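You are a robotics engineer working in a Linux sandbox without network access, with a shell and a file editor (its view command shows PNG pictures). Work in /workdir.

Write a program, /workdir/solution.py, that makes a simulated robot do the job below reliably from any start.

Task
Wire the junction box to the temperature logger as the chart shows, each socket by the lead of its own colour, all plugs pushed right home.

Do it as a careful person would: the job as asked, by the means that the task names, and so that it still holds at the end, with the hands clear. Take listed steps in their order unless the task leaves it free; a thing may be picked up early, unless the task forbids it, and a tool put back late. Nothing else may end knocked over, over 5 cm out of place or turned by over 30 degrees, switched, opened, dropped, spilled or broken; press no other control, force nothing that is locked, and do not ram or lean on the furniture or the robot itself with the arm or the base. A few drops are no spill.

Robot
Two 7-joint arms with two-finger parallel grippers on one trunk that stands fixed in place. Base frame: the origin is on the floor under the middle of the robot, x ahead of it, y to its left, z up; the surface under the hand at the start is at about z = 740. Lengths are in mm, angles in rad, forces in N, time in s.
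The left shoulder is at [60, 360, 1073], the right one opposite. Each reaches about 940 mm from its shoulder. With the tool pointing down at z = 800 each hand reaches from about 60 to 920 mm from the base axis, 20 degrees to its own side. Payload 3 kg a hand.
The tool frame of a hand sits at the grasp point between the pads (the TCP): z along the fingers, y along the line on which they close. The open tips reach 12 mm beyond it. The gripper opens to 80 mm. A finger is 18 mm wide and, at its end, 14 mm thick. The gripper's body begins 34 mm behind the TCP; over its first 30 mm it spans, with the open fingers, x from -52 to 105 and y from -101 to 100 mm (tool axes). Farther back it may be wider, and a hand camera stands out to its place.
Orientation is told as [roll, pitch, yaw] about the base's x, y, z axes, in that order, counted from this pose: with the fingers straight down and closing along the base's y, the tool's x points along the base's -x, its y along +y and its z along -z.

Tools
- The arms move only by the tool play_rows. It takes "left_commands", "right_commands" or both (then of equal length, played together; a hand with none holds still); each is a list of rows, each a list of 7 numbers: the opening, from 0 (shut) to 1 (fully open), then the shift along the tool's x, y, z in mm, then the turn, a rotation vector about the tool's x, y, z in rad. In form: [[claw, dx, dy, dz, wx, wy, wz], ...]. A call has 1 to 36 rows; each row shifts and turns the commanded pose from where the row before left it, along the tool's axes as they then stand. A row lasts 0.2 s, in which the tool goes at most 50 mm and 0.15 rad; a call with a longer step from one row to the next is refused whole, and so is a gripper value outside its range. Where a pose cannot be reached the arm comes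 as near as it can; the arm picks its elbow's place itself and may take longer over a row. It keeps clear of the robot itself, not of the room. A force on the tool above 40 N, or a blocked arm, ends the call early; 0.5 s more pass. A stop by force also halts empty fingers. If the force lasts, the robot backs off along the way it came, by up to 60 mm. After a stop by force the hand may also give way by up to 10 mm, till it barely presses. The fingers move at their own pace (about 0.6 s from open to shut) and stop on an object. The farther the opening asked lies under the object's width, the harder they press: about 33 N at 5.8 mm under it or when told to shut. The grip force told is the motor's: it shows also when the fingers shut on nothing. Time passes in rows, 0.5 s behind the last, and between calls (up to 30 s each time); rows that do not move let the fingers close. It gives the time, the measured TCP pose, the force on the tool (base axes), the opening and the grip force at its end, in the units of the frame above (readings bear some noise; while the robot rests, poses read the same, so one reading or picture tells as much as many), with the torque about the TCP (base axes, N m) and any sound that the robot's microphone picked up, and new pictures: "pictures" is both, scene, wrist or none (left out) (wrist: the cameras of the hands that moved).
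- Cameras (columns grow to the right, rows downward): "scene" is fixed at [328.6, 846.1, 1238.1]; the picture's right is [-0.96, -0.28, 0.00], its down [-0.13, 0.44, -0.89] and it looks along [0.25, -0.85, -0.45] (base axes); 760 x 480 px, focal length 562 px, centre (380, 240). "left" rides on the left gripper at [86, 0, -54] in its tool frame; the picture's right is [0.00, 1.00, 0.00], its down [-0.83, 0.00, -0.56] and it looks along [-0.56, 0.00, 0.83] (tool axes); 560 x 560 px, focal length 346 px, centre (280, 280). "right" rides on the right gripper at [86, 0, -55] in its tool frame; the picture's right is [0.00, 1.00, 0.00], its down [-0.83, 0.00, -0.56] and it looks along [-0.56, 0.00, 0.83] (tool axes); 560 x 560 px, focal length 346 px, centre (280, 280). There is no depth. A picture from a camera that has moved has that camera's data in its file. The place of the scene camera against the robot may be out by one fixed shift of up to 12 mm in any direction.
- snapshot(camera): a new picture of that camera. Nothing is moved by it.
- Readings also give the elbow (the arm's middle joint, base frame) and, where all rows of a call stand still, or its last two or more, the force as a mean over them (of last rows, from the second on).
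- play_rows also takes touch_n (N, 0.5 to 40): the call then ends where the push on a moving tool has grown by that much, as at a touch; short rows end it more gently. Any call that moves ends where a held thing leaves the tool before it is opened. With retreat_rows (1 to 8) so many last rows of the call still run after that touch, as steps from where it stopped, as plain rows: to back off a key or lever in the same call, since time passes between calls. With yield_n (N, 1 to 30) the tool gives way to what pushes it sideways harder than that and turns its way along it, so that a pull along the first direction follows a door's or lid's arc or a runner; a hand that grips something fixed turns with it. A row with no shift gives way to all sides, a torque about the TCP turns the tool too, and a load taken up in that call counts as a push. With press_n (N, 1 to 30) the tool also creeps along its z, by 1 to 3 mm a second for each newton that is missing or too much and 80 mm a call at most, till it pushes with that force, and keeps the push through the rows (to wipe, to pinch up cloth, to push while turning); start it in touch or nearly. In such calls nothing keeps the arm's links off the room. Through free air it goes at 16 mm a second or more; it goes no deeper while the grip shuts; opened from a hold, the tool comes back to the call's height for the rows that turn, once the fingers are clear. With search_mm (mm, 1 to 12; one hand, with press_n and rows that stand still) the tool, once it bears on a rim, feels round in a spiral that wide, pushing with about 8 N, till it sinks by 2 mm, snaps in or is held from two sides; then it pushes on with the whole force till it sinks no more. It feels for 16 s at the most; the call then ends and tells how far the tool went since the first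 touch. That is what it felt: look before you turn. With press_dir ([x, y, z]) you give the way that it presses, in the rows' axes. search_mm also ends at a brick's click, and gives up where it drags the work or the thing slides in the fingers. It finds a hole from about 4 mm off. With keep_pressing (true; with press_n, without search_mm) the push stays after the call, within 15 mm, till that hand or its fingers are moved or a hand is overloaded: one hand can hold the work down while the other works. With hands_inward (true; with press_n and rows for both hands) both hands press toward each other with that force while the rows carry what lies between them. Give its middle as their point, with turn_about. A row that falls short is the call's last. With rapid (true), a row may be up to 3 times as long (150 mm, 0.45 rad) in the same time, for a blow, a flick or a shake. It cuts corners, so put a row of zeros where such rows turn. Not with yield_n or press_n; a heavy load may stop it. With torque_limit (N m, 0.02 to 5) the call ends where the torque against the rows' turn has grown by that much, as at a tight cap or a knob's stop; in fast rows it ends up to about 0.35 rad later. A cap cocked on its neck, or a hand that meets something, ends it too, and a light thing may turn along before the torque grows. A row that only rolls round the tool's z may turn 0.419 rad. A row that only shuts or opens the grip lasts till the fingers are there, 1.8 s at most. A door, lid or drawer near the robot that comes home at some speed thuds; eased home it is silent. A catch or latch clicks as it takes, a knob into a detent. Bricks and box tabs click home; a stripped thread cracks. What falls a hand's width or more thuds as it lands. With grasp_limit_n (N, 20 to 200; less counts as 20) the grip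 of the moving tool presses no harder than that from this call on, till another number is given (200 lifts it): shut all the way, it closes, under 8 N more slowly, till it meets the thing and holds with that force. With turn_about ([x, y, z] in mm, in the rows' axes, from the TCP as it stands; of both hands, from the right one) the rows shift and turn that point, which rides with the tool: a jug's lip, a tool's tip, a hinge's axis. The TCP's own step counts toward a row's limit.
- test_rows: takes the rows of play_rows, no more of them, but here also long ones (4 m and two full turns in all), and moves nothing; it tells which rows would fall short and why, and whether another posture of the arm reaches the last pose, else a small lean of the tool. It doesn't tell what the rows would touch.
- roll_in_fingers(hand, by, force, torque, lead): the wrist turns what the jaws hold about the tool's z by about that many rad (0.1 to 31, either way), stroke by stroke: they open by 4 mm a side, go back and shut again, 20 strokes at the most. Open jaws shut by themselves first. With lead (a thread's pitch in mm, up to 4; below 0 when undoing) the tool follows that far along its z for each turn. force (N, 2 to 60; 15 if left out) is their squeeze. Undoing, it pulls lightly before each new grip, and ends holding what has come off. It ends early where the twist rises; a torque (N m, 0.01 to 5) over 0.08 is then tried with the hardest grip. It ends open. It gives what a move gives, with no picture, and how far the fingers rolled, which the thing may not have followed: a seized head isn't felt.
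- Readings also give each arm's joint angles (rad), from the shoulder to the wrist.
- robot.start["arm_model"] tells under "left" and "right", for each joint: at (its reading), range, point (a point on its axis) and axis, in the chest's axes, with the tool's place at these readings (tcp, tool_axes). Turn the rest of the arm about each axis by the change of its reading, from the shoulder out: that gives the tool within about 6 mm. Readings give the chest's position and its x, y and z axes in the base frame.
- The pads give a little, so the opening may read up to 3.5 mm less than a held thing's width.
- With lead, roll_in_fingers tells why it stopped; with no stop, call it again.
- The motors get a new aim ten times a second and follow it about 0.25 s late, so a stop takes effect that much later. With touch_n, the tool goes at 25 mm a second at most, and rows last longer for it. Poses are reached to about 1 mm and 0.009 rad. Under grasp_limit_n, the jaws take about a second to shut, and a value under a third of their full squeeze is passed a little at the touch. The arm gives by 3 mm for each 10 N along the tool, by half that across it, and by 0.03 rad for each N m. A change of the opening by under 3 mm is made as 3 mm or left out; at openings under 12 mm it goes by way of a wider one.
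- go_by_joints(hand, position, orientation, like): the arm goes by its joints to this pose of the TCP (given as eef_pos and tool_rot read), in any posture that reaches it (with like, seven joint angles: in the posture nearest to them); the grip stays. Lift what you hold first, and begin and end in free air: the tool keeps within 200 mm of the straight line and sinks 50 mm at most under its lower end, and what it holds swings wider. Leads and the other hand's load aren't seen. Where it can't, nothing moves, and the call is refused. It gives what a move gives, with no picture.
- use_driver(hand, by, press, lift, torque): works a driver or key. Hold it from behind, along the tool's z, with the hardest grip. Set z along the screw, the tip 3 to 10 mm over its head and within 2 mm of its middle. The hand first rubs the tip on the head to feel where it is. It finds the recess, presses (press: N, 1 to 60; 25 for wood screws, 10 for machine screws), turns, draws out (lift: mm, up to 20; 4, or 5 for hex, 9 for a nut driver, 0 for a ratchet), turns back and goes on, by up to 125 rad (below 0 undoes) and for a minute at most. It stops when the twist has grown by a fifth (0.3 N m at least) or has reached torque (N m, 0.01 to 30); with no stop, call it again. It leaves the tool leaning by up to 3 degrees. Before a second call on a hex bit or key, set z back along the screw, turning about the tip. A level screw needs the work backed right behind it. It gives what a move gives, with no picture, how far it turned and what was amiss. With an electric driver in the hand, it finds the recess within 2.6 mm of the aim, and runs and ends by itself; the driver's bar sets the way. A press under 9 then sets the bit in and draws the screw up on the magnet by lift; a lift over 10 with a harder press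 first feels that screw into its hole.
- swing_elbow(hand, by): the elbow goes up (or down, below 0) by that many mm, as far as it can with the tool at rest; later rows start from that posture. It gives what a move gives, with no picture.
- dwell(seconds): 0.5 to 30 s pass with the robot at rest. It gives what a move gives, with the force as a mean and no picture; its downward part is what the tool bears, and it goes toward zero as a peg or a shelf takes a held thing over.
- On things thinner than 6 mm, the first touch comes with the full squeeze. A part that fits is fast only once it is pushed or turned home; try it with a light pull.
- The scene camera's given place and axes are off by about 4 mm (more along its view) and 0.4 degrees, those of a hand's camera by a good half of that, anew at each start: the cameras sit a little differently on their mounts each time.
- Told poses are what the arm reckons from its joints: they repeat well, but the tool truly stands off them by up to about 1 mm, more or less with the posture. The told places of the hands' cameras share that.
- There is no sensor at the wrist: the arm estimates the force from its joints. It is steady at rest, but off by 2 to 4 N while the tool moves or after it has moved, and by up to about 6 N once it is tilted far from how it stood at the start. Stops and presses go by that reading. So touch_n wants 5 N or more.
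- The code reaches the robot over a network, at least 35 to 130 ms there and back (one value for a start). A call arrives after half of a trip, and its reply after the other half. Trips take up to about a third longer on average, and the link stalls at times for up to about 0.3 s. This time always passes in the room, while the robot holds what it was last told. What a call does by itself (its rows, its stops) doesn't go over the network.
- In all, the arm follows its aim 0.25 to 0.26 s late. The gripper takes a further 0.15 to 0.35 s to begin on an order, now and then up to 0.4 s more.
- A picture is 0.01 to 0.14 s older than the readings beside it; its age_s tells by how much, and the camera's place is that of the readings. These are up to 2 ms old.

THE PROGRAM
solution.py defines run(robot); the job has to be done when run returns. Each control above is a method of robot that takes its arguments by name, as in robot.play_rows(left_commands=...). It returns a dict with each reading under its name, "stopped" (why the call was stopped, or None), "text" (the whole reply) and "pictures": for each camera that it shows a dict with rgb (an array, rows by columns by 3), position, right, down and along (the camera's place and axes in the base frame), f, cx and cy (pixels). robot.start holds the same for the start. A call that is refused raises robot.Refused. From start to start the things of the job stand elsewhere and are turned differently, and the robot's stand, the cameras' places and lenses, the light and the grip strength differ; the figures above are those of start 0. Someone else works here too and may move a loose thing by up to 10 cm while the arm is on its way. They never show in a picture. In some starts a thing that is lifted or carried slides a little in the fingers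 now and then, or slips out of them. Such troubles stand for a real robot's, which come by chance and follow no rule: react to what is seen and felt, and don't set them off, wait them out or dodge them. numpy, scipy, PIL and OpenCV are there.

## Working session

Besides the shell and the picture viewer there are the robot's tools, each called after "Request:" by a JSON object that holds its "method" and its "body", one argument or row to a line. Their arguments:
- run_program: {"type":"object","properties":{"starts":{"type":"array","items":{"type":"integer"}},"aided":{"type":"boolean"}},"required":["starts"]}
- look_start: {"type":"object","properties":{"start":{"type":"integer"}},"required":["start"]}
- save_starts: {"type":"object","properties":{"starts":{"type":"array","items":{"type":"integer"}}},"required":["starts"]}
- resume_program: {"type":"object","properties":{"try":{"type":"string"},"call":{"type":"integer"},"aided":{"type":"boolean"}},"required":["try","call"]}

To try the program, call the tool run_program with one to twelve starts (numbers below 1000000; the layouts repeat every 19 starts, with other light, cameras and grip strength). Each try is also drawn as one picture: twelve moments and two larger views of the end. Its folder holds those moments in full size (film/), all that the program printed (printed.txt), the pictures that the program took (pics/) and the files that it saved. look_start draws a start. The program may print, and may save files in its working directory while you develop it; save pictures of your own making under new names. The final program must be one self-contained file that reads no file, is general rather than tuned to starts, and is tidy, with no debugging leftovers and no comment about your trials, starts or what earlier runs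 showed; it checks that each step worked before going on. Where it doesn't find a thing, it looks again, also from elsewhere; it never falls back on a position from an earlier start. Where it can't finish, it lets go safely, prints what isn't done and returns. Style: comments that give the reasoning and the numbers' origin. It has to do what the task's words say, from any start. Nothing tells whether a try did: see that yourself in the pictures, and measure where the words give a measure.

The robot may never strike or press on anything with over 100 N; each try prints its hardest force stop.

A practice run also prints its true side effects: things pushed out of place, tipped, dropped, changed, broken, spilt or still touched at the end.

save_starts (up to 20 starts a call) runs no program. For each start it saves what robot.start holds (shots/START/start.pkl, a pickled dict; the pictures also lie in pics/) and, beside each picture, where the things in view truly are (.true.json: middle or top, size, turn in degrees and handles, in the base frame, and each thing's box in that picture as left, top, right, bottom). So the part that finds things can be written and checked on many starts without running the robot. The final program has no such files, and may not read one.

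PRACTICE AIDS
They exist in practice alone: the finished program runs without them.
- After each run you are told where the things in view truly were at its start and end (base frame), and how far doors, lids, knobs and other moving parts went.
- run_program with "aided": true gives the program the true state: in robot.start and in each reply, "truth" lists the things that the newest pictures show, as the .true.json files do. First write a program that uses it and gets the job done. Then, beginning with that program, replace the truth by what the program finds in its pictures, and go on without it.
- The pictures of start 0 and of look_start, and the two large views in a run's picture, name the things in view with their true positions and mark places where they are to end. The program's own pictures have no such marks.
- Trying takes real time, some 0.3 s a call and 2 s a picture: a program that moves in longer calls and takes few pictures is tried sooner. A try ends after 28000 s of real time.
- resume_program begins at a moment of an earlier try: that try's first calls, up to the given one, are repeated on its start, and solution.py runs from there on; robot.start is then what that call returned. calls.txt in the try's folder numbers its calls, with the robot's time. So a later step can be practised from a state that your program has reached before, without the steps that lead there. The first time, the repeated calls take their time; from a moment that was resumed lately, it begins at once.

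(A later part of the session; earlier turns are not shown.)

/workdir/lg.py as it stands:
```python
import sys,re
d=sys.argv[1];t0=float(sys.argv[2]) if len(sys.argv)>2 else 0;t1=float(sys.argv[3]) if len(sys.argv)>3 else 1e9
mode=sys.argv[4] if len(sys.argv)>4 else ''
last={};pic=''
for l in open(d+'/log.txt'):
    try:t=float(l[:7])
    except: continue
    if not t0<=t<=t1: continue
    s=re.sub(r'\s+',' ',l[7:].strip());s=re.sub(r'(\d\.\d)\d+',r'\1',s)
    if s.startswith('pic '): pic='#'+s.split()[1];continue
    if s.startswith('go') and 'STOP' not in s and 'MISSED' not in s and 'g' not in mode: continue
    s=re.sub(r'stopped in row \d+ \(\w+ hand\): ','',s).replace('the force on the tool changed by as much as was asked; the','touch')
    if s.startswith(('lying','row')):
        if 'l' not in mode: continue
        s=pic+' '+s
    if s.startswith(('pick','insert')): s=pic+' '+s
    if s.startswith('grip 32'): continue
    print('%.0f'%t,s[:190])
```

Request:
{"method": "run_program", "body": {
  "starts": [9,8,6,1],
  "aided": true
}}

```text
start 9: the program ran to its end; ended at 473 s after 268 calls; force stops 0; side effects: none; picture: runs/008_start9/film.png
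truly, at the start (base frame, mm): green probe lead middle [588.0, 43.0, 753.0]; green probe plug middle [588.0, 346.0, 756.0], turned 0.0 degrees; green probe plug middle [588.0, -260.0, 756.0], turned -180.0 degrees; pink probe lead middle [663.0, 43.0, 753.0]; pink probe plug middle [664.0, 346.0, 756.0], turned 0.0 degrees; pink probe plug middle [664.0, -260.0, 756.0], turned -180.0 degrees; orange probe lead middle [511.0, 43.0, 753.0]; orange probe plug middle [512.0, 346.0, 756.0], turned 0.0 degrees; orange probe plug middle [512.0, -260.0, 756.0], turned -180.0 degrees; purple probe lead middle [550.0, 107.0, 753.0]; purple probe plug middle [550.0, 410.0, 756.0], turned 0.0 degrees; purple probe plug middle [550.0, -196.0, 756.0], turned -180.0 degrees; black probe lead middle [626.0, 107.0, 753.0]; black probe plug middle [626.0, 410.0, 756.0], turned 0.0 degrees; black probe plug middle [626.0, -196.0, 756.0], turned -180.0 degrees; junction box middle [752.0, 275.0, 779.0], turned -90.0 degrees
truly, at the end (base frame, mm): green probe lead middle [585.0, 162.0, 759.0]; green probe plug middle [693.0, 385.0, 776.0], turned -90.0 degrees; green probe plug middle [693.0, -25.0, 776.0], turned -90.0 degrees; pink probe lead middle [586.0, 136.0, 760.0]; pink probe plug middle [693.0, 330.0, 776.0], turned -90.0 degrees; pink probe plug middle [693.0, 30.0, 776.0], turned -90.0 degrees; orange probe lead middle [570.0, 64.0, 759.0]; orange probe plug middle [693.0, 275.0, 776.0], turned -90.0 degrees; orange probe plug middle [692.0, -134.0, 776.0], turned -90.0 degrees; purple probe lead middle [548.0, 76.0, 760.0]; purple probe plug middle [693.0, 220.0, 776.0], turned -90.0 degrees; purple probe plug middle [693.0, -80.0, 776.0], turned -90.0 degrees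; black probe lead middle [617.0, -20.0, 758.0]; black probe plug middle [693.0, 165.0, 776.0], turned -90.0 degrees; black probe plug middle [693.0, -245.0, 776.0], turned -90.0 degrees; junction box middle [753.0, 275.0, 779.0], turned -90.0 degrees
All ten plugs are home.
t 473.4 pics 63 connect 14 aside 4 tries 10 snaps 10

start 8: the program ran to its end; ended at 509 s after 294 calls; force stops 0; side effects: none; picture: runs/008_start8/film.png
truly, at the start (base frame, mm): green probe lead middle [688.0, 143.0, 753.0]; green probe plug middle [688.0, 446.0, 756.0], turned 0.0 degrees; green probe plug middle [688.0, -160.0, 756.0], turned -180.0 degrees; pink probe lead middle [763.0, 143.0, 753.0]; pink probe plug middle [764.0, 446.0, 756.0], turned 0.0 degrees; pink probe plug middle [764.0, -160.0, 756.0], turned 180.0 degrees; orange probe lead middle [611.0, 143.0, 753.0]; orange probe plug middle [612.0, 446.0, 756.0], turned 0.0 degrees; orange probe plug middle [612.0, -160.0, 756.0], turned -180.0 degrees; purple probe lead middle [650.0, 207.0, 753.0]; purple probe plug middle [650.0, 510.0, 756.0], turned 0.0 degrees; purple probe plug middle [650.0, -96.0, 756.0], turned -180.0 degrees; black probe lead middle [726.0, 207.0, 753.0]; black probe plug middle [726.0, 510.0, 756.0], turned 0.0 degrees; black probe plug middle [726.0, -96.0, 756.0], turned -180.0 degrees; probe lead kit board middle [747.0, 175.0, 753.0], turned -90.0 degrees
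truly, at the end (base frame, mm): green probe lead middle [703.0, 247.0, 762.0]; green probe plug middle [793.0, 485.0, 776.0], turned -90.0 degrees; green probe plug middle [793.0, 75.0, 776.0], turned -90.0 degrees; pink probe lead middle [675.0, 263.0, 760.0]; pink probe plug middle [793.0, 430.0, 776.0], turned -90.0 degrees; pink probe plug middle [793.0, 130.0, 776.0], turned -90.0 degrees; orange probe lead middle [671.0, 169.0, 761.0]; orange probe plug middle [792.0, 375.0, 776.0], turned -90.0 degrees; orange probe plug middle [793.0, -35.0, 776.0], turned -90.0 degrees; purple probe lead middle [663.0, 200.0, 759.0]; purple probe plug middle [793.0, 320.0, 776.0], turned -90.0 degrees; purple probe plug middle [793.0, 20.0, 776.0], turned -90.0 degrees; black probe lead middle [696.0, 83.0, 759.0]; black probe plug middle [793.0, 265.0, 776.0], turned -90.0 degrees; black probe plug middle [793.0, -145.0, 776.0], turned -90.0 degrees; junction box middle [853.0, 375.0, 779.0], turned -90.0 degrees
All ten plugs are home.
t 508.7 pics 69 connect 15 aside 5 tries 12 snaps 10

start 6: the program ran to its end; ended at 466 s after 271 calls; force stops 0; side effects: none; picture: runs/008_start6/film.png
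truly, at the start (base frame, mm): green probe lead middle [688.0, 43.0, 753.0]; green probe plug middle [688.0, 346.0, 756.0], turned 0.0 degrees; green probe plug middle [688.0, -260.0, 756.0], turned -180.0 degrees; pink probe lead middle [763.0, 43.0, 753.0]; pink probe plug middle [764.0, 346.0, 756.0], turned 0.0 degrees; pink probe plug middle [764.0, -260.0, 756.0], turned -180.0 degrees; orange probe lead middle [611.0, 43.0, 753.0]; orange probe plug middle [612.0, 346.0, 756.0], turned 0.0 degrees; orange probe plug middle [612.0, -260.0, 756.0], turned -180.0 degrees; purple probe lead middle [650.0, 107.0, 753.0]; purple probe plug middle [650.0, 410.0, 756.0], turned 0.0 degrees; purple probe plug middle [650.0, -196.0, 756.0], turned -180.0 degrees; black probe lead middle [726.0, 107.0, 753.0]; black probe plug middle [726.0, 410.0, 756.0], turned 0.0 degrees; black probe plug middle [726.0, -196.0, 756.0], turned -180.0 degrees; junction box middle [852.0, 275.0, 779.0], turned -90.0 degrees
truly, at the end (base frame, mm): green probe lead middle [682.0, 158.0, 761.0]; green probe plug middle [793.0, 385.0, 776.0], turned -90.0 degrees; green probe plug middle [793.0, -24.0, 776.0], turned -90.0 degrees; pink probe lead middle [684.0, 155.0, 760.0]; pink probe plug middle [793.0, 330.0, 776.0], turned -90.0 degrees; pink probe plug middle [792.0, 30.0, 776.0], turned -90.0 degrees; orange probe lead middle [671.0, 69.0, 761.0]; orange probe plug middle [792.0, 275.0, 776.0], turned -90.0 degrees; orange probe plug middle [793.0, -135.0, 776.0], turned -90.0 degrees; purple probe lead middle [676.0, 108.0, 759.0]; purple probe plug middle [793.0, 220.0, 776.0], turned -90.0 degrees; purple probe plug middle [793.0, -79.0, 776.0], turned -90.0 degrees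; black probe lead middle [713.0, -21.0, 758.0]; black probe plug middle [793.0, 165.0, 776.0], turned -90.0 degrees; black probe plug middle [793.0, -244.0, 776.0], turned -90.0 degrees
All ten plugs are home.
t 465.8 pics 63 connect 14 aside 4 tries 10 snaps 10

start 1: the program ran to its end; ended at 481 s after 281 calls; force stops 0; side effects: none; picture: runs/008_start1/film.png
truly, at the start (base frame, mm): green probe lead middle [682.0, 24.0, 753.0]; green probe plug middle [683.0, 326.0, 756.0], turned 0.0 degrees; green probe plug middle [681.0, -279.0, 756.0], turned 180.0 degrees; pink probe lead middle [757.0, 23.0, 753.0]; pink probe plug middle [759.0, 326.0, 756.0], turned 0.0 degrees; pink probe plug middle [757.0, -280.0, 756.0], turned 180.0 degrees; orange probe lead middle [605.0, 24.0, 753.0]; orange probe plug middle [607.0, 327.0, 756.0], turned 0.0 degrees; orange probe plug middle [605.0, -279.0, 756.0], turned 180.0 degrees; purple probe lead middle [644.0, 88.0, 753.0]; purple probe plug middle [645.0, 391.0, 756.0], turned 0.0 degrees; purple probe plug middle [643.0, -215.0, 756.0], turned 180.0 degrees; black probe lead middle [720.0, 87.0, 753.0]; black probe plug middle [721.0, 390.0, 756.0], turned 0.0 degrees; black probe plug middle [719.0, -216.0, 756.0], turned 180.0 degrees; probe lead kit board middle [741.0, 55.0, 753.0], turned -90.0 degrees
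truly, at the end (base frame, mm): green probe lead middle [678.0, 137.0, 761.0]; green probe plug middle [788.0, 365.0, 776.0], turned -90.0 degrees; green probe plug middle [786.0, -45.0, 776.0], turned -90.0 degrees; pink probe lead middle [677.0, 135.0, 760.0]; pink probe plug middle [788.0, 310.0, 776.0], turned -91.0 degrees; pink probe plug middle [787.0, 10.0, 776.0], turned -90.0 degrees; orange probe lead middle [665.0, 49.0, 761.0]; orange probe plug middle [787.0, 255.0, 776.0], turned -90.0 degrees; orange probe plug middle [786.0, -155.0, 776.0], turned -90.0 degrees; purple probe lead middle [670.0, 92.0, 759.0]; purple probe plug middle [787.0, 200.0, 776.0], turned -91.0 degrees; purple probe plug middle [786.0, -100.0, 776.0], turned -91.0 degrees; black probe lead middle [700.0, -40.0, 759.0]; black probe plug middle [787.0, 145.0, 776.0], turned -90.0 degrees; black probe plug middle [785.0, -265.0, 776.0], turned -90.0 degrees
All ten plugs are home.
t 481.4 pics 65 connect 15 aside 5 tries 10 snaps 10
 230.0      go right STOP stopped in row 6 (right hand): the held thing left the tool; the commanded pose is n
```

View /workdir/runs/008_start8/film.png

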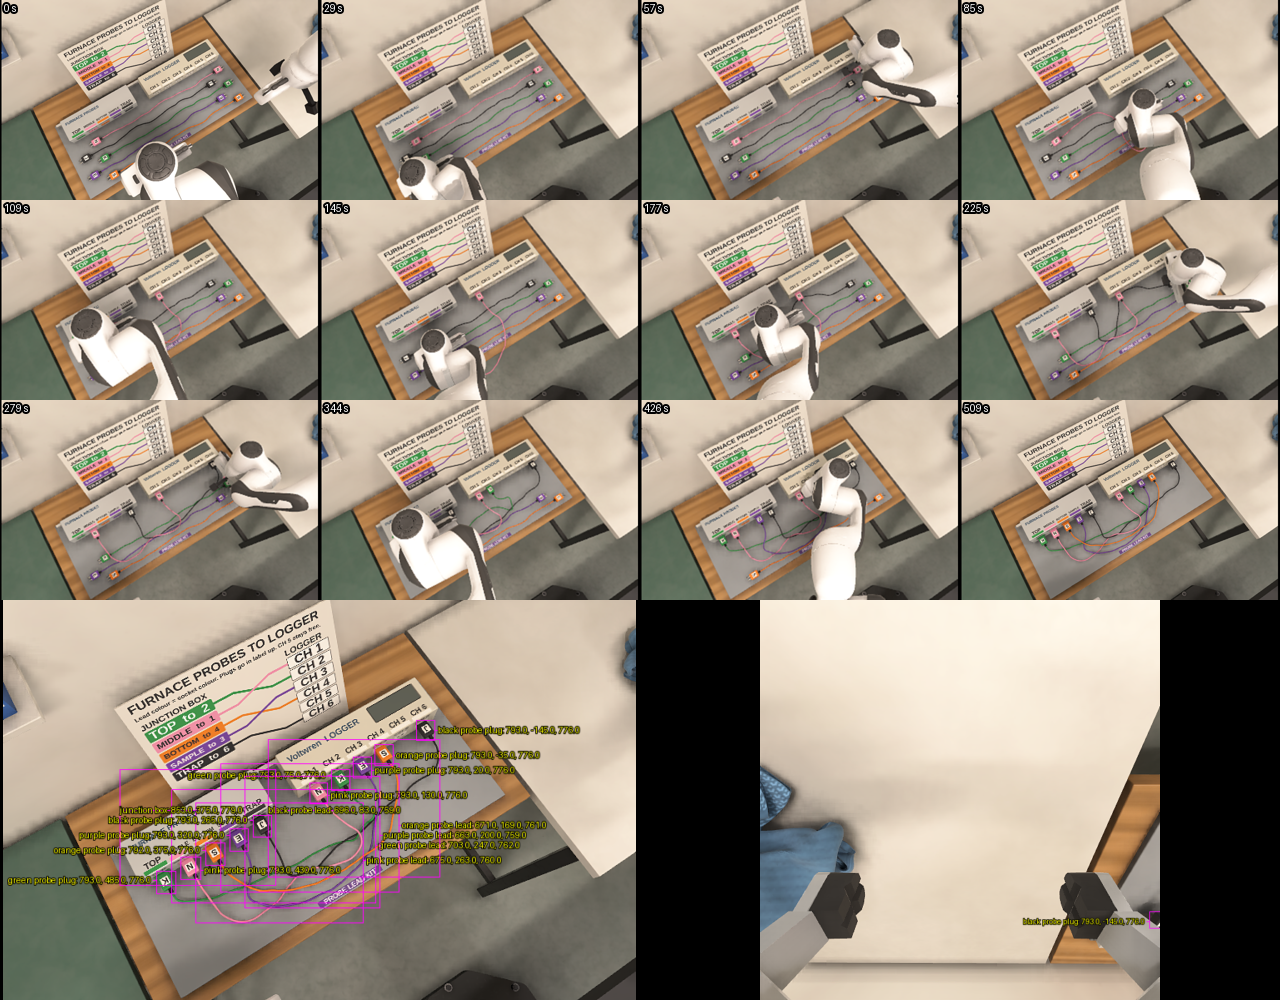

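```bash
cd /workdir && python3 lg.py runs/008_start8 0 700 l | grep -v " lying" | cut -c1-170
```

```text
5 #1 row junction box [805.1 483.6 775. ] -0.2 {}
10 #2 row logger [805.1 128.6 775. ] -0.2 {}
23 camera error right [-3.1 -0.8 4.7]
33 camera error left [-0.8 0.2 -1.4]
38 chart {'green': 1, 'pink': 0, 'orange': 3, 'purple': 2, 'black': 5} (array([1. , 0.9, 0.9, 0.9, 1. ], dtype=float32), array([0.3, 0.9, 0.8, 0.8, 0.0, 1.3], dtype=float
40 #8 row junction box [807.2 484.3 775. ] -0.2 {}
45 #9 row logger [806.9 129.3 775. ] -0.2 {}
45 == connect pink logger 0 try 0
45 move aside right [ 761.2 -154.3 767.2 -90.2 0. 9.2] to [664.9 119.7 763. ] -0.2
56 #10 pick: seen [ 764.2 -157.6 762.8] -90.0 tilt [0.1 0. ] expected [ 762.5 -157.3 763. ] -90.2
60 grip 0 25.0 [-0.6 -0.9 1.1]
75 #11 row logger [807.8 129.2 775. ] -0.0 {}
75 == connect pink logger 0 try 1
75 direct left 0
84 #12 pick: seen [665.1 120.3 764.2] -0.3 tilt [-1.7 0.5] expected [666.4 120.7 763. ] -0.6
88 grip 0 24.2 [-0.5 1. 1.8]
92 #13 insert: held [-1.0 -1.0 -0.9] [ 0.2 1.8 -0.5 ] holes 0.9 socket [807.5 128.3 775.1] [-0.3 -0.8 0.1]
94 #14 insert: held [-1.1 -1.1 -0.8] [ 0.2 1.7 -0.5] holes 0.9 socket [807.6 128.5 775.2] [-0.2 -0.6 0.2]
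96 push 5.0 depth 6.2 [-3.6 2.3 0.1]
98 push 15.5 depth 13.4 [-11.6 4.6 2.5] SNAP
104 #15 row logger [807.6 129.0 775. ] -0.4 {0: ('pink', -0.4)}
109 #16 row junction box [806.9 484.1 775. ] -0.2 {}
109 == connect pink junction box 1 try 0
109 move aside left [765.7 440.2 767.7 -70.2 0. 10.2] to [668.7 375.5 763. ] -0.2
115 #17 pick: seen [766.3 443.5 763.3] 109.8 tilt [-0.0 -0.7] expected [766.1 443.6 763. ] 109.7
119 grip 0 25.0 [ 0. 0.9 -1.3]
128 go left STOP touch c [ 666.0 377.1 768.0 -180.3 0.0 10.3] miss [ 0.0 -0.3 2.3 0.2 0.2 0.0] F [-0.8 0.5 -0.8] w 24.2 str 530 q7 -167
137 #18 row junction box [806.9 484.4 775. ] -0.2 {}
137 == connect pink junction box 1 try 1
137 direct left 0
141 #19 pick: seen [668.6 373.1 764.3] 0.9 tilt [-0.9 2.5] expected [668.9 373.8 763. ] 0.7
145 grip 0 24.2 [0.2 0.6 0. ]
150 #20 insert: held [-2.4 -0.5 0.2] [-0.0 1.3 -0.3] holes 0.9 socket [806.3 429.0 775.3] [-0.4 -0.3 0.3]
151 #21 insert: held [-2.3 -1.1 0.1] [ 0.0 1.2 -0.3] holes 0.9 socket [807.2 428.8 775.2] [ 0.5 -0.6 0.2]
154 push 5.0 depth 3.5 [-5.8 1.2 0.9]
156 push 15.5 depth 13.4 [-8.7 2.1 3.5] SNAP
161 #22 row junction box [807.4 484.6 775. ] -0.4 {1: ('pink', -0.5)}
161 == connect black junction box 4 try 0
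161 move aside left [725.0 503.8 765.7 89.9 0. -6.2] to [703.8 263.4 763. ] -0.4
168 #23 pick: seen [725.8 505.6 764.0] 89.5 tilt [-0.0 -0.1] expected [725.8 506.8 763. ] 89.9
171 grip 0 24.7 [-1.8 2.2 2.4]
185 #24 row junction box [807.9 484.5 775. ] -0.3 {1: ('pink', -0.6)}
185 == connect black junction box 4 try 1
185 direct left 0
190 #25 pick: seen [702.2 264.8 764.7] -7.7 tilt [-3.3 0.1] expected [702.4 265.0 763. ] -7.6
193 grip 0 24.2 [-1.3 0.4 0. ]
197 #26 insert: held [-2.2 -0.9 -0.9] [-0.2 2.9 -0.2] holes 0.9 socket [808.0 263.7 775.2 ] [ 1.6 -0.7 0.2 ]
199 #27 insert: held [-2.2 -0.5 -1.2] [-0.3 2.9 -0.1] holes 0.8 socket [807.9 264.0 775.4] [ 1.5 -0.4 0.4]
202 push 5.0 depth 4.8 [-2.4 2.1 1.2]
203 push 15.5 depth 12.9 [-10. 2.8 3.9] SNAP
209 #28 row junction box [807.5 484.2 775. ] -0.1 {1: ('pink', -0.6), 4: ('black', -0.1)}
214 #29 row logger [807.9 129.3 775. ] -0.4 {0: ('pink', -0.4)}
214 == connect black logger 5 try 0
214 move aside right [723.7 -94.4 765.7 72.4 0. -6.2] to [667.6 -22.8 763. ] -0.4
224 #30 pick: seen [724.5 -98.4 763.6 ] -107.5 tilt [-0.1 0.2] expected [723.5 -97.5 763. ] -107.5
228 grip 0 24.7 [-0.6 -0.2 1.3]
246 #31 row logger [809.1 129.3 775. ] -0.2 {0: ('pink', -0.3)}
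246 == connect black logger 5 try 1
246 direct right 0
250 #32 pick: seen [668.2 -23.1 764.4] -1.7 tilt [-3.3 0.2] expected [669.7 -23.0 763. ] -2.0
253 grip 0 24.2 [-0.7 0. 2.9]
259 #33 insert: held [-2.1 -0.6 -1.6] [0.2 3.5 0.1] holes 0.9 socket [ 807.2 -145.7 775.5] [-0.8 -0.1 0.5]
260 #34 insert: held [-2.0 -0.4 -1.2] [0.3 3.4 0.0] holes 0.9 socket [ 807.2 -145.6 775.3] [-0.8 -0. 0.3]
263 push 5.0 depth 4.4 [-7.2 -1.3 3.3]
265 push 15.5 depth 13.8 [-8.6 -2. 2.4] SNAP
271 #35 row logger [808.9 129.1 775. ] -0.0 {0: ('pink', -0.5), 5: ('black', -0.5)}
271 == connect green logger 1 try 0
271 move aside right [ 688.6 -154.8 762.6 -90.5 0. 0. ] to [706.8 72.1 763. ] -0.0
278 #36 pick: seen [ 687.9 -157.5 763.1] -90.0 tilt [0.1 0.4] expected [ 688.6 -157.8 763. ] -90.5
281 grip 0 24.2 [-1.8 -0.4 3.5]
290 go right STOP touch [703.8 72.7 763.1 0.0 0. 0.1] miss [ 0.2 0.1 4.4 -0.1 -0.1 0.0] F [-2.2 -0.6 3.6] w 24.2 str 695 q7 36
296 #37 row logger [808.9 129.1 775. ] -0.0 {0: ('pink', -0.5), 5: ('black', -0.5)}
296 == connect green logger 1 try 1
296 direct left 6
306 #38 pick: seen [706.6 59.2 766.5] 35.9 tilt [-3.5 10.5 ] expected [709.5 60.3 763. ] 36.2
310 grip 0 24.2 [0. 0.7 0.1]
315 #39 insert: held [-2.3 -0.9 5.5] [-0.1 2.8 1.1] holes 0.9 socket [807.8 73.8 775.1] [-1.0 -0.3 0.1]
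316 #40 insert: held [-2.8 -0.7 5.5] [-0.1 2.7 1.1] holes 0.9 socket [808.6 73.8 775.0] [-0.2 -0.2 0.0]
320 push 5.0 depth -0.9 [-20. 6.7 4.3]
322 #41 insert: held [-2.7 -0.8 5.5 ] [-0.0 2.7 1.2] holes 0.9 socket [807.5 73.7 775.5] [-1.3 -0.4 0.5]
322 #42 insert: held [-2.6 -0.1 5.5] [-0.1 2.7 1.0] holes 0.9 socket [808.1 74.1 774.9] [-0.8 -0.0 -0.0]
326 push 5.0 depth 0.4 [-20.5 4.1 6. ]
328 #43 insert: held [-2.7 -0.9 5.2] [-0.0 2.6 1.1] holes 0.9 socket [807.2 73.6 775.6] [-1.7 -0.5 0.6]
329 #44 insert: held [-2.9 -0.9 5.0] [-0.0 2.6 1.0] holes 0.9 socket [807.8 73.7 775.4] [-1.0 -0.3 0.4]
332 push 5.0 depth 4.2 [-6.4 1.8 2.6]
334 push 15.5 depth 13.4 [-8.3 1.6 4.1] SNAP
339 #45 row logger [808.1 129.3 775. ] -0.3 {0: ('pink', -0.2), 1: ('green', -0.4), 5: ('black', -0.6)}
344 #46 row junction box [807.8 484.4 775. ] -0.2 {1: ('pink', -0.5), 4: ('black', -0.3)}
344 == connect green junction box 0 try 0
344 direct left 0
350 #47 pick: seen [687.4 441.5 763.2 ] 88.8 tilt [ 0.2 -0.4] expected [687.7 442.2 763. ] 88.9
354 go left STOP touch c [687.3 438.7 762.6 88.8 0.2 0. ] miss [ 0.1 0.3 0.3 -0.1 0.0 0. ] F [ 0.1 1.1 -0.2] w 31.7 str 554 q7 85
354 grip 0 24.4 [ 0. 1.2 -0.1]
360 #48 insert: held [-2.4 -0.9 0.1] [-0.2 -3.9 -0.0] holes 0.9 socket [807.7 484.0 775.2] [-0.0 -0.4 0.2]
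362 #49 insert: held [-2.6 -0.8 0.3] [-0.2 -3.9 -0.3] holes 0.8 socket [808.2 483.8 774.9 ] [ 0.3 -0.6 -0.1 ]
365 push 5.0 depth 4.1 [-6.4 2. 1.6]
366 push 15.5 depth 13.4 [-10. 0.9 2.6] SNAP
372 #50 row junction box [808.5 484.4 775. ] -0.4 {0: ('green', -0.1), 1: ('pink', -0.3), 4: ('black', -0.4)}
372 == connect purple junction box 3 try 0
372 direct left 0
378 #51 pick: seen [649.5 506.2 763.2] 90.0 tilt [0.1 0.4] expected [650.1 507.1 763. ] 89.6
382 grip 0 24.2 [-0.4 1.5 -0.4]
388 #52 insert: held [-5.0 -0.6 1.6] [-0.1 2.2 -0.3 ] holes 0.9 socket [808.3 319.1 775.0] [ 0.9 -0.3 0.0]
389 #53 insert: held [-5.1 -0.7 1.7] [-0.1 2.2 -0.2 ] holes 0.9 socket [808.2 318.8 775.4] [ 0.9 -0.6 0.4]
392 push 5.0 depth 3.5 [-4.8 1.4 2.6]
394 push 15.5 depth 13.0 [-10. 1.7 4.2] SNAP
399 #54 row junction box [808.4 484.2 775. ] -0.3 {0: ('green', -0.1), 1: ('pink', -0.1), 3: ('purple', -0.2), 4: ('black', -0.1)}
404 #55 row logger [808.3 129.3 775. ] -0.3 {0: ('pink', -0.2), 1: ('green', -0.2), 5: ('black', -0.5)}
404 == connect purple logger 2 try 0
404 direct left 14
410 #56 pick: seen [649.8 -94.7 763.5] -89.7 tilt [-0.4 0.3] expected [649.5 -93.8 763. ] -89.4
414 grip 0 24.4 [-0.3 0.4 -0.3]
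420 #57 insert: held [-1.1 -1.1 1.8] [ 1.4 13.8 -0.7 ] holes 0.9 socket [808.0 18.5 775.6] [ 0.3 -0.8 0.6]
421 #58 insert: held [-1.2 -1.1 1.9] [ 1.2 13.8 -0.6] holes 0.9 socket [808.5 18.7 775.5] [ 0.8 -0.6 0.5]
424 push 5.0 depth 3.1 [-5.3 2.7 -0.2]
426 push 15.5 depth 12.8 [-9.5 3.7 0.7] SNAP
431 #59 row logger [808.3 128.7 775. ] -0.4 {0: ('pink', -0.0), 1: ('green', -0.0), 2: ('purple', -0.3), 5: ('black', -0.4)}
431 == connect orange logger 3 try 0
431 direct right 12
441 #60 pick: seen [ 612.1 -157.7 762.9] -90.0 tilt [-0.1 0.2] expected [ 610.8 -157.6 763. ] -90.1
445 grip 0 24.2 [-1.3 0.8 1.3]
451 #61 insert: held [-3.7 -0.4 2.9] [ 0.6 11.7 0.0] holes 0.9 socket [809.1 -35.6 775.3] [1.8 0.6 0.3]
452 #62 insert: held [-3.6 -0.5 3.3] [ 0.6 11.8 0.1] holes 0.9 socket [809.0 -35.7 775.0] [1.8 0.5 0.0]
456 push 5.0 depth 3.0 [-5.6 -3.7 1.6]
457 push 15.5 depth 12.8 [-9.6 -4.5 2.6] SNAP
462 #63 row logger [809.7 129.0 775. ] -0.1 {0: ('pink', 0.1), 1: ('green', -0.1), 2: ('purple', -0.1), 3: ('orange', -0.1), 5: ('black', -0.2)}
470 #64 row junction box [808.4 484.3 775. ] -0.3 {0: ('green', -0.1), 1: ('pink', -0.2), 3: ('purple', -0.1), 4: ('black', -0.1)}
470 == connect orange junction box 2 try 0
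470 direct left 0
476 #65 pick: seen [612.0 442.3 762.9] 89.6 tilt [0.1 0.5 ] expected [612.3 442.8 763. ] 89.2
480 go left STOP touch c [612.0 439.3 762.6 89.6 0.1 0. ] miss [-0.2 0.8 0.1 0.1 -0.1 0.2] F [-0.1 1.3 -0.5] w 32.0 str 481 q7 88
480 grip 0 24.2 [-0.3 1.2 -0.7]
486 #66 insert: held [-2.7 -0.6 -0.0] [-0.1 0.1 0.4] holes 0.9 socket [807.9 373.9 775.6 ] [ 0.2 -0.4 0.6 ]
488 #67 insert: held [-2.9 -0.8 0.5] [-0.2 0.0 0.4] holes 0.9 socket [808.1 373.8 775.1] [ 0.3 -0.4 0.1]
491 push 5.0 depth 4.1 [-3.3 0.7 1.4]
492 push 15.5 depth 13.4 [-5. 2.2 2. ] SNAP
498 #68 row junction box [808.4 484.2 775. ] -0.3 {0: ('green', 0.0), 1: ('pink', -0.0), 2: ('orange', 0.1), 3: ('purple', -0.1), 4: ('black', 0.1)}
503 #69 row logger [808.7 129.2 775. ] -0.3 {0: ('pink', 0.1), 1: ('green', 0.0), 2: ('purple', -0.2), 3: ('orange', -0.1), 5: ('black', -0.2)}
```

Request:
{"method": "run_program", "body": {
  "starts": [19,21,22,23,24,26,29,30],
  "aided": false
}}

```text
start 19: the program ran to its end; ended at 473 s after 282 calls; force stops 0; side effects: none; picture: runs/009_start19/film.png
truly, at the start (base frame, mm): green probe lead middle [576.0, 34.0, 753.0]; green probe plug middle [578.0, 337.0, 756.0], turned 0.0 degrees; green probe plug middle [575.0, -269.0, 756.0], turned 180.0 degrees; pink probe lead middle [651.0, 34.0, 753.0]; pink probe plug middle [654.0, 337.0, 756.0], turned 0.0 degrees; pink probe plug middle [651.0, -269.0, 756.0], turned 180.0 degrees; orange probe lead middle [500.0, 34.0, 753.0]; orange probe plug middle [502.0, 337.0, 756.0], turned 0.0 degrees; orange probe plug middle [499.0, -269.0, 756.0], turned 180.0 degrees; purple probe lead middle [538.0, 98.0, 753.0]; purple probe plug middle [540.0, 401.0, 756.0],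 turned 0.0 degrees; purple probe plug middle [537.0, -205.0, 756.0], turned 180.0 degrees; black probe lead middle [614.0, 98.0, 753.0]; black probe plug middle [616.0, 401.0, 756.0], turned 0.0 degrees; black probe plug middle [613.0, -205.0, 756.0], turned 180.0 degrees; temperature logger middle [739.0, -117.0, 779.0], turned -90.0 degrees
truly, at the end (base frame, mm): green probe lead middle [568.0, 160.0, 759.0]; green probe plug middle [683.0, 375.0, 776.0], turned -90.0 degrees; green probe plug middle [681.0, -34.0, 776.0], turned -90.0 degrees; pink probe lead middle [574.0, 136.0, 760.0]; pink probe plug middle [682.0, 321.0, 776.0], turned -91.0 degrees; pink probe plug middle [681.0, 20.0, 776.0], turned -90.0 degrees; orange probe lead middle [559.0, 60.0, 761.0]; orange probe plug middle [682.0, 265.0, 776.0], turned -90.0 degrees; orange probe plug middle [679.0, -144.0, 776.0], turned -90.0 degrees; purple probe lead middle [571.0, 89.0, 759.0]; purple probe plug middle [682.0, 210.0, 776.0], turned -90.0 degrees; purple probe plug middle [680.0, -89.0, 776.0], turned -90.0 degrees; black probe lead middle [601.0, -31.0, 758.0]; black probe plug middle [682.0, 155.0, 776.0], turned -90.0 degrees; black probe plug middle [679.0, -254.0, 776.0], turned -91.0 degrees; junction box middle [742.0, 265.0, 779.0], turned -90.0 degrees
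All ten plugs are home.
t 472.5 pics 67 connect 14 aside 4 tries 12 snaps 10

start 21: the program ran to its end; ended at 516 s after 296 calls; force stops 1, the hardest at 40 N; side effects: none; picture: runs/009_start21/film.png
truly, at the start (base frame, mm): green probe lead middle [579.0, 11.0, 753.0]; green probe plug middle [576.0, 314.0, 756.0], turned 1.0 degrees; green probe plug middle [583.0, -292.0, 756.0], turned -179.0 degrees; pink probe lead middle [654.0, 12.0, 753.0]; pink probe plug middle [652.0, 315.0, 756.0], turned 1.0 degrees; pink probe plug middle [659.0, -291.0, 756.0], turned -179.0 degrees; orange probe lead middle [503.0, 10.0, 753.0]; orange probe plug middle [500.0, 313.0, 756.0], turned 1.0 degrees; orange probe plug middle [507.0, -293.0, 756.0], turned -179.0 degrees; purple probe lead middle [540.0, 75.0, 753.0]; purple probe plug middle [537.0, 378.0, 756.0], turned 1.0 degrees; purple probe plug middle [544.0, -228.0, 756.0], turned -179.0 degrees; black probe lead middle [616.0, 76.0, 753.0]; black probe plug middle [613.0, 378.0, 756.0], turned 1.0 degrees; black probe plug middle [620.0, -227.0, 756.0], turned -179.0 degrees; temperature logger middle [745.0, -138.0, 779.0], turned -89.0 degrees
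truly, at the end (base frame, mm): green probe lead middle [570.0, 137.0, 760.0]; green probe plug middle [680.0, 354.0, 776.0], turned -89.0 degrees; green probe plug middle [685.0, -55.0, 776.0], turned -89.0 degrees; pink probe lead middle [574.0, 108.0, 760.0]; pink probe plug middle [681.0, 299.0, 776.0], turned -89.0 degrees; pink probe plug middle [684.0, 0.0, 776.0], turned -89.0 degrees; orange probe lead middle [561.0, 35.0, 761.0]; orange probe plug middle [681.0, 244.0, 776.0], turned -89.0 degrees; orange probe plug middle [686.0, -165.0, 776.0], turned -89.0 degrees; purple probe lead middle [571.0, 69.0, 759.0]; purple probe plug middle [682.0, 189.0, 776.0], turned -90.0 degrees; purple probe plug middle [685.0, -110.0, 776.0], turned -89.0 degrees; black probe lead middle [599.0, -52.0, 759.0]; black probe plug middle [683.0, 134.0, 776.0], turned -89.0 degrees; black probe plug middle [687.0, -275.0, 776.0], turned -89.0 degrees; junction box middle [741.0, 245.0, 779.0], turned -89.0 degrees
All ten plugs are home.
t 516.0 pics 69 connect 16 aside 4 tries 11 snaps 10
 403.1      go right STOP stopped in row 5 (right hand): the held thing left the tool; the commanded pose is n

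start 22: the program ran to its end; ended at 468 s after 275 calls; force stops 0; side effects: none; picture: runs/009_start22/film.png
truly, at the start (base frame, mm): green probe lead middle [578.0, 35.0, 753.0]; green probe plug middle [577.0, 338.0, 756.0], turned 0.0 degrees; green probe plug middle [579.0, -268.0, 756.0], turned -180.0 degrees; pink probe lead middle [653.0, 36.0, 753.0]; pink probe plug middle [653.0, 339.0, 756.0], turned 0.0 degrees; pink probe plug middle [655.0, -267.0, 756.0], turned -180.0 degrees; orange probe lead middle [502.0, 35.0, 753.0]; orange probe plug middle [501.0, 338.0, 756.0], turned 0.0 degrees; orange probe plug middle [503.0, -268.0, 756.0], turned -180.0 degrees; purple probe lead middle [540.0, 99.0, 753.0]; purple probe plug middle [539.0, 402.0, 756.0], turned 0.0 degrees; purple probe plug middle [541.0, -204.0, 756.0], turned -180.0 degrees; black probe lead middle [616.0, 100.0, 753.0]; black probe plug middle [615.0, 402.0, 756.0], turned 0.0 degrees; black probe plug middle [617.0, -203.0, 756.0], turned -180.0 degrees; temperature logger middle [743.0, -115.0, 779.0], turned -90.0 degrees
truly, at the end (base frame, mm): green probe lead middle [574.0, 151.0, 760.0]; green probe plug middle [682.0, 378.0, 776.0], turned -90.0 degrees; green probe plug middle [683.0, -32.0, 776.0], turned -90.0 degrees; pink probe lead middle [569.0, 141.0, 761.0]; pink probe plug middle [682.0, 323.0, 776.0], turned -90.0 degrees; pink probe plug middle [683.0, 22.0, 776.0], turned -89.0 degrees; orange probe lead middle [561.0, 61.0, 761.0]; orange probe plug middle [682.0, 268.0, 776.0], turned -90.0 degrees; orange probe plug middle [684.0, -142.0, 776.0], turned -90.0 degrees; purple probe lead middle [561.0, 84.0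, 759.0]; purple probe plug middle [682.0, 213.0, 776.0], turned -90.0 degrees; purple probe plug middle [683.0, -87.0, 776.0], turned -90.0 degrees; black probe lead middle [592.0, -26.0, 759.0]; black probe plug middle [683.0, 158.0, 776.0], turned -90.0 degrees; black probe plug middle [684.0, -252.0, 776.0], turned -90.0 degrees; junction box middle [742.0, 268.0, 779.0], turned -90.0 degrees
All ten plugs are home.
t 468.1 pics 65 connect 14 aside 4 tries 11 snaps 10

start 23: the program ran to its end; ended at 479 s after 289 calls; force stops 0; side effects: none; picture: runs/009_start23/film.png
truly, at the start (base frame, mm): green probe lead middle [638.0, 93.0, 753.0]; green probe plug middle [638.0, 396.0, 756.0], turned 0.0 degrees; green probe plug middle [638.0, -210.0, 756.0], turned -180.0 degrees; pink probe lead middle [713.0, 93.0, 753.0]; pink probe plug middle [714.0, 396.0, 756.0], turned 0.0 degrees; pink probe plug middle [714.0, -210.0, 756.0], turned -180.0 degrees; orange probe lead middle [561.0, 93.0, 753.0]; orange probe plug middle [562.0, 396.0, 756.0], turned 0.0 degrees; orange probe plug middle [562.0, -210.0, 756.0], turned -180.0 degrees; purple probe lead middle [600.0, 157.0, 753.0]; purple probe plug middle [600.0, 460.0, 756.0], turned 0.0 degrees; purple probe plug middle [600.0, -146.0, 756.0], turned -180.0 degrees; black probe lead middle [676.0, 157.0, 753.0]; black probe plug middle [676.0, 460.0, 756.0], turned 0.0 degrees; black probe plug middle [676.0, -146.0, 756.0], turned -180.0 degrees; junction box middle [802.0, 325.0, 779.0], turned -90.0 degrees
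truly, at the end (base frame, mm): green probe lead middle [633.0, 207.0, 761.0]; green probe plug middle [743.0, 435.0, 776.0], turned -90.0 degrees; green probe plug middle [743.0, 26.0, 776.0], turned -90.0 degrees; pink probe lead middle [633.0, 206.0, 760.0]; pink probe plug middle [743.0, 380.0, 776.0], turned -90.0 degrees; pink probe plug middle [743.0, 80.0, 776.0], turned -89.0 degrees; orange probe lead middle [621.0, 119.0, 761.0]; orange probe plug middle [743.0, 325.0, 776.0], turned -90.0 degrees; orange probe plug middle [743.0, -84.0, 776.0], turned -90.0 degrees; purple probe lead middle [626.0, 161.0, 759.0]; purple probe plug middle [743.0, 270.0, 776.0], turned -90.0 degrees; purple probe plug middle [743.0, -29.0, 776.0], turned -90.0 degrees; black probe lead middle [656.0, 31.0, 759.0]; black probe plug middle [743.0, 215.0, 776.0], turned -90.0 degrees; black probe plug middle [743.0, -194.0, 776.0], turned -90.0 degrees; junction box middle [803.0, 325.0, 779.0], turned -90.0 degrees
All ten plugs are home.
t 478.9 pics 69 connect 14 aside 4 tries 13 snaps 10

start 24: the program ran to its end; ended at 487 s after 275 calls; force stops 0; side effects: none; picture: runs/009_start24/film.png
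truly, at the start (base frame, mm): green probe lead middle [582.0, 34.0, 753.0]; green probe plug middle [579.0, 337.0, 756.0], turned 1.0 degrees; green probe plug middle [586.0, -268.0, 756.0], turned -179.0 degrees; pink probe lead middle [658.0, 35.0, 753.0]; pink probe plug middle [655.0, 338.0, 756.0], turned 1.0 degrees; pink probe plug middle [662.0, -268.0, 756.0], turned -179.0 degrees; orange probe lead middle [506.0, 34.0, 753.0]; orange probe plug middle [503.0, 337.0, 756.0], turned 1.0 degrees; orange probe plug middle [510.0, -269.0, 756.0], turned -179.0 degrees; purple probe lead middle [544.0, 98.0, 753.0]; purple probe plug middle [541.0, 401.0, 756.0], turned 1.0 degrees; purple probe plug middle [547.0, -205.0, 756.0], turned -179.0 degrees; black probe lead middle [620.0, 99.0, 753.0]; black probe plug middle [617.0, 402.0, 756.0], turned 1.0 degrees; black probe plug middle [623.0, -204.0, 756.0], turned -179.0 degrees; temperature logger middle [748.0, -114.0, 779.0], turned -89.0 degrees
truly, at the end (base frame, mm): green probe lead middle [577.0, 157.0, 759.0]; green probe plug middle [683.0, 377.0, 776.0], turned -89.0 degrees; green probe plug middle [688.0, -32.0, 776.0], turned -89.0 degrees; pink probe lead middle [578.0, 141.0, 761.0]; pink probe plug middle [684.0, 322.0, 776.0], turned -90.0 degrees; pink probe plug middle [686.0, 22.0, 776.0], turned -89.0 degrees; orange probe lead middle [565.0, 60.0, 761.0]; orange probe plug middle [685.0, 267.0, 776.0], turned -90.0 degrees; orange probe plug middle [689.0, -142.0, 776.0], turned -89.0 degrees; purple probe lead middle [560.0, 92.0, 758.0]; purple probe plug middle [685.0, 212.0, 776.0], turned -89.0 degrees; purple probe plug middle [688.0, -87.0, 776.0], turned -89.0 degrees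; black probe lead middle [609.0, -29.0, 759.0]; black probe plug middle [686.0, 157.0, 776.0], turned -90.0 degrees; black probe plug middle [690.0, -252.0, 776.0], turned -89.0 degrees; junction box middle [745.0, 268.0, 779.0], turned -89.0 degrees
All ten plugs are home.
t 486.9 pics 65 connect 14 aside 4 tries 11 snaps 10

start 26: the program ran to its end; ended at 476 s after 292 calls; force stops 0; side effects: none; picture: runs/009_start26/film.png
truly, at the start (base frame, mm): green probe lead middle [638.0, 43.0, 753.0]; green probe plug middle [638.0, 346.0, 756.0], turned 0.0 degrees; green probe plug middle [638.0, -260.0, 756.0], turned -180.0 degrees; pink probe lead middle [713.0, 43.0, 753.0]; pink probe plug middle [714.0, 346.0, 756.0], turned 0.0 degrees; pink probe plug middle [714.0, -260.0, 756.0], turned 180.0 degrees; orange probe lead middle [561.0, 43.0, 753.0]; orange probe plug middle [562.0, 346.0, 756.0], turned 0.0 degrees; orange probe plug middle [562.0, -260.0, 756.0], turned -180.0 degrees; purple probe lead middle [600.0, 107.0, 753.0]; purple probe plug middle [600.0, 410.0, 756.0], turned 0.0 degrees; purple probe plug middle [600.0, -196.0, 756.0], turned -180.0 degrees; black probe lead middle [676.0, 107.0, 753.0]; black probe plug middle [676.0, 410.0, 756.0], turned 0.0 degrees; black probe plug middle [676.0, -196.0, 756.0], turned -180.0 degrees; temperature logger middle [802.0, -108.0, 779.0], turned -90.0 degrees
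truly, at the end (base frame, mm): green probe lead middle [632.0, 158.0, 761.0]; green probe plug middle [742.0, 385.0, 776.0], turned -90.0 degrees; green probe plug middle [743.0, -25.0, 776.0], turned -90.0 degrees; pink probe lead middle [635.0, 152.0, 760.0]; pink probe plug middle [743.0, 330.0, 776.0], turned -90.0 degrees; pink probe plug middle [743.0, 30.0, 776.0], turned -89.0 degrees; orange probe lead middle [621.0, 68.0, 761.0]; orange probe plug middle [743.0, 275.0, 776.0], turned -90.0 degrees; orange probe plug middle [743.0, -135.0, 776.0], turned -90.0 degrees; purple probe lead middle [628.0, 112.0, 759.0]; purple probe plug middle [743.0, 220.0, 776.0], turned -90.0 degrees; purple probe plug middle [743.0, -80.0, 776.0], turned -90.0 degrees; black probe lead middle [664.0, -22.0, 758.0]; black probe plug middle [743.0, 165.0, 776.0], turned -90.0 degrees; black probe plug middle [743.0, -245.0, 776.0], turned -90.0 degrees; junction box middle [803.0, 275.0, 779.0], turned -90.0 degrees
All ten plugs are home.
t 476.1 pics 69 connect 14 aside 4 tries 13 snaps 10

start 29: the program ran to its end; ended at 480 s after 279 calls; force stops 0; side effects: none; picture: runs/009_start29/film.png
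truly, at the start (base frame, mm): green probe lead middle [638.0, 43.0, 753.0]; green probe plug middle [638.0, 346.0, 756.0], turned 0.0 degrees; green probe plug middle [638.0, -260.0, 756.0], turned -180.0 degrees; pink probe lead middle [713.0, 43.0, 753.0]; pink probe plug middle [714.0, 346.0, 756.0], turned 0.0 degrees; pink probe plug middle [714.0, -260.0, 756.0], turned -180.0 degrees; orange probe lead middle [561.0, 43.0, 753.0]; orange probe plug middle [562.0, 346.0, 756.0], turned 0.0 degrees; orange probe plug middle [562.0, -260.0, 756.0], turned -180.0 degrees; purple probe lead middle [600.0, 107.0, 753.0]; purple probe plug middle [600.0, 410.0, 756.0], turned 0.0 degrees; purple probe plug middle [600.0, -196.0, 756.0], turned -180.0 degrees; black probe lead middle [676.0, 107.0, 753.0]; black probe plug middle [676.0, 410.0, 756.0], turned 0.0 degrees; black probe plug middle [676.0, -196.0, 756.0], turned -180.0 degrees; temperature logger middle [802.0, -107.0, 779.0], turned -90.0 degrees
truly, at the end (base frame, mm): green probe lead middle [637.0, 163.0, 759.0]; green probe plug middle [742.0, 385.0, 776.0], turned -90.0 degrees; green probe plug middle [743.0, -25.0, 776.0], turned -90.0 degrees; pink probe lead middle [638.0, 138.0, 761.0]; pink probe plug middle [743.0, 330.0, 776.0], turned -90.0 degrees; pink probe plug middle [743.0, 30.0, 776.0], turned -90.0 degrees; orange probe lead middle [620.0, 67.0, 761.0]; orange probe plug middle [742.0, 275.0, 776.0], turned -90.0 degrees; orange probe plug middle [743.0, -135.0, 776.0], turned -90.0 degrees; purple probe lead middle [618.0, 102.0, 758.0]; purple probe plug middle [742.0, 220.0, 776.0], turned -90.0 degrees; purple probe plug middle [743.0, -80.0, 776.0], turned -90.0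 degrees; black probe lead middle [670.0, -21.0, 759.0]; black probe plug middle [743.0, 165.0, 776.0], turned -90.0 degrees; black probe plug middle [743.0, -245.0, 776.0], turned -90.0 degrees; junction box middle [803.0, 275.0, 779.0], turned -90.0 degrees
All ten plugs are home.
t 480.1 pics 65 connect 14 aside 4 tries 11 snaps 10

start 30: the program ran to its end; ended at 491 s after 280 calls; force stops 0; side effects: none; picture: runs/009_start30/film.png
truly, at the start (base frame, mm): green probe lead middle [688.0, 143.0, 753.0]; green probe plug middle [688.0, 446.0, 756.0], turned 0.0 degrees; green probe plug middle [688.0, -160.0, 756.0], turned -180.0 degrees; pink probe lead middle [763.0, 143.0, 753.0]; pink probe plug middle [764.0, 446.0, 756.0], turned 0.0 degrees; pink probe plug middle [764.0, -160.0, 756.0], turned 180.0 degrees; orange probe lead middle [611.0, 143.0, 753.0]; orange probe plug middle [612.0, 446.0, 756.0], turned 0.0 degrees; orange probe plug middle [612.0, -160.0, 756.0], turned -180.0 degrees; purple probe lead middle [650.0, 207.0, 753.0]; purple probe plug middle [650.0, 510.0, 756.0], turned 0.0 degrees; purple probe plug middle [650.0, -96.0, 756.0], turned -180.0 degrees; black probe lead middle [726.0, 207.0, 753.0]; black probe plug middle [726.0, 510.0, 756.0], turned 0.0 degrees; black probe plug middle [726.0, -96.0, 756.0], turned -180.0 degrees; temperature logger middle [852.0, -8.0, 779.0], turned -90.0 degrees
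truly, at the end (base frame, mm): green probe lead middle [705.0, 247.0, 763.0]; green probe plug middle [793.0, 485.0, 776.0], turned -90.0 degrees; green probe plug middle [793.0, 75.0, 776.0], turned -90.0 degrees; pink probe lead middle [675.0, 263.0, 759.0]; pink probe plug middle [793.0, 430.0, 776.0], turned -90.0 degrees; pink probe plug middle [793.0, 130.0, 776.0], turned -90.0 degrees; orange probe lead middle [671.0, 169.0, 761.0]; orange probe plug middle [793.0, 375.0, 776.0], turned -90.0 degrees; orange probe plug middle [793.0, -35.0, 776.0], turned -90.0 degrees; purple probe lead middle [663.0, 202.0, 759.0]; purple probe plug middle [793.0, 320.0, 776.0], turned -90.0 degrees; purple probe plug middle [793.0, 20.0, 776.0], turned -90.0 degrees; black probe lead middle [699.0, 83.0, 759.0]; black probe plug middle [793.0, 265.0, 776.0], turned -90.0 degrees; black probe plug middle [793.0, -145.0, 776.0], turned -90.0 degrees; junction box middle [853.0, 375.0, 779.0], turned -90.0 degrees
All ten plugs are home.
t 490.9 pics 65 connect 15 aside 5 tries 10 snaps 10
```

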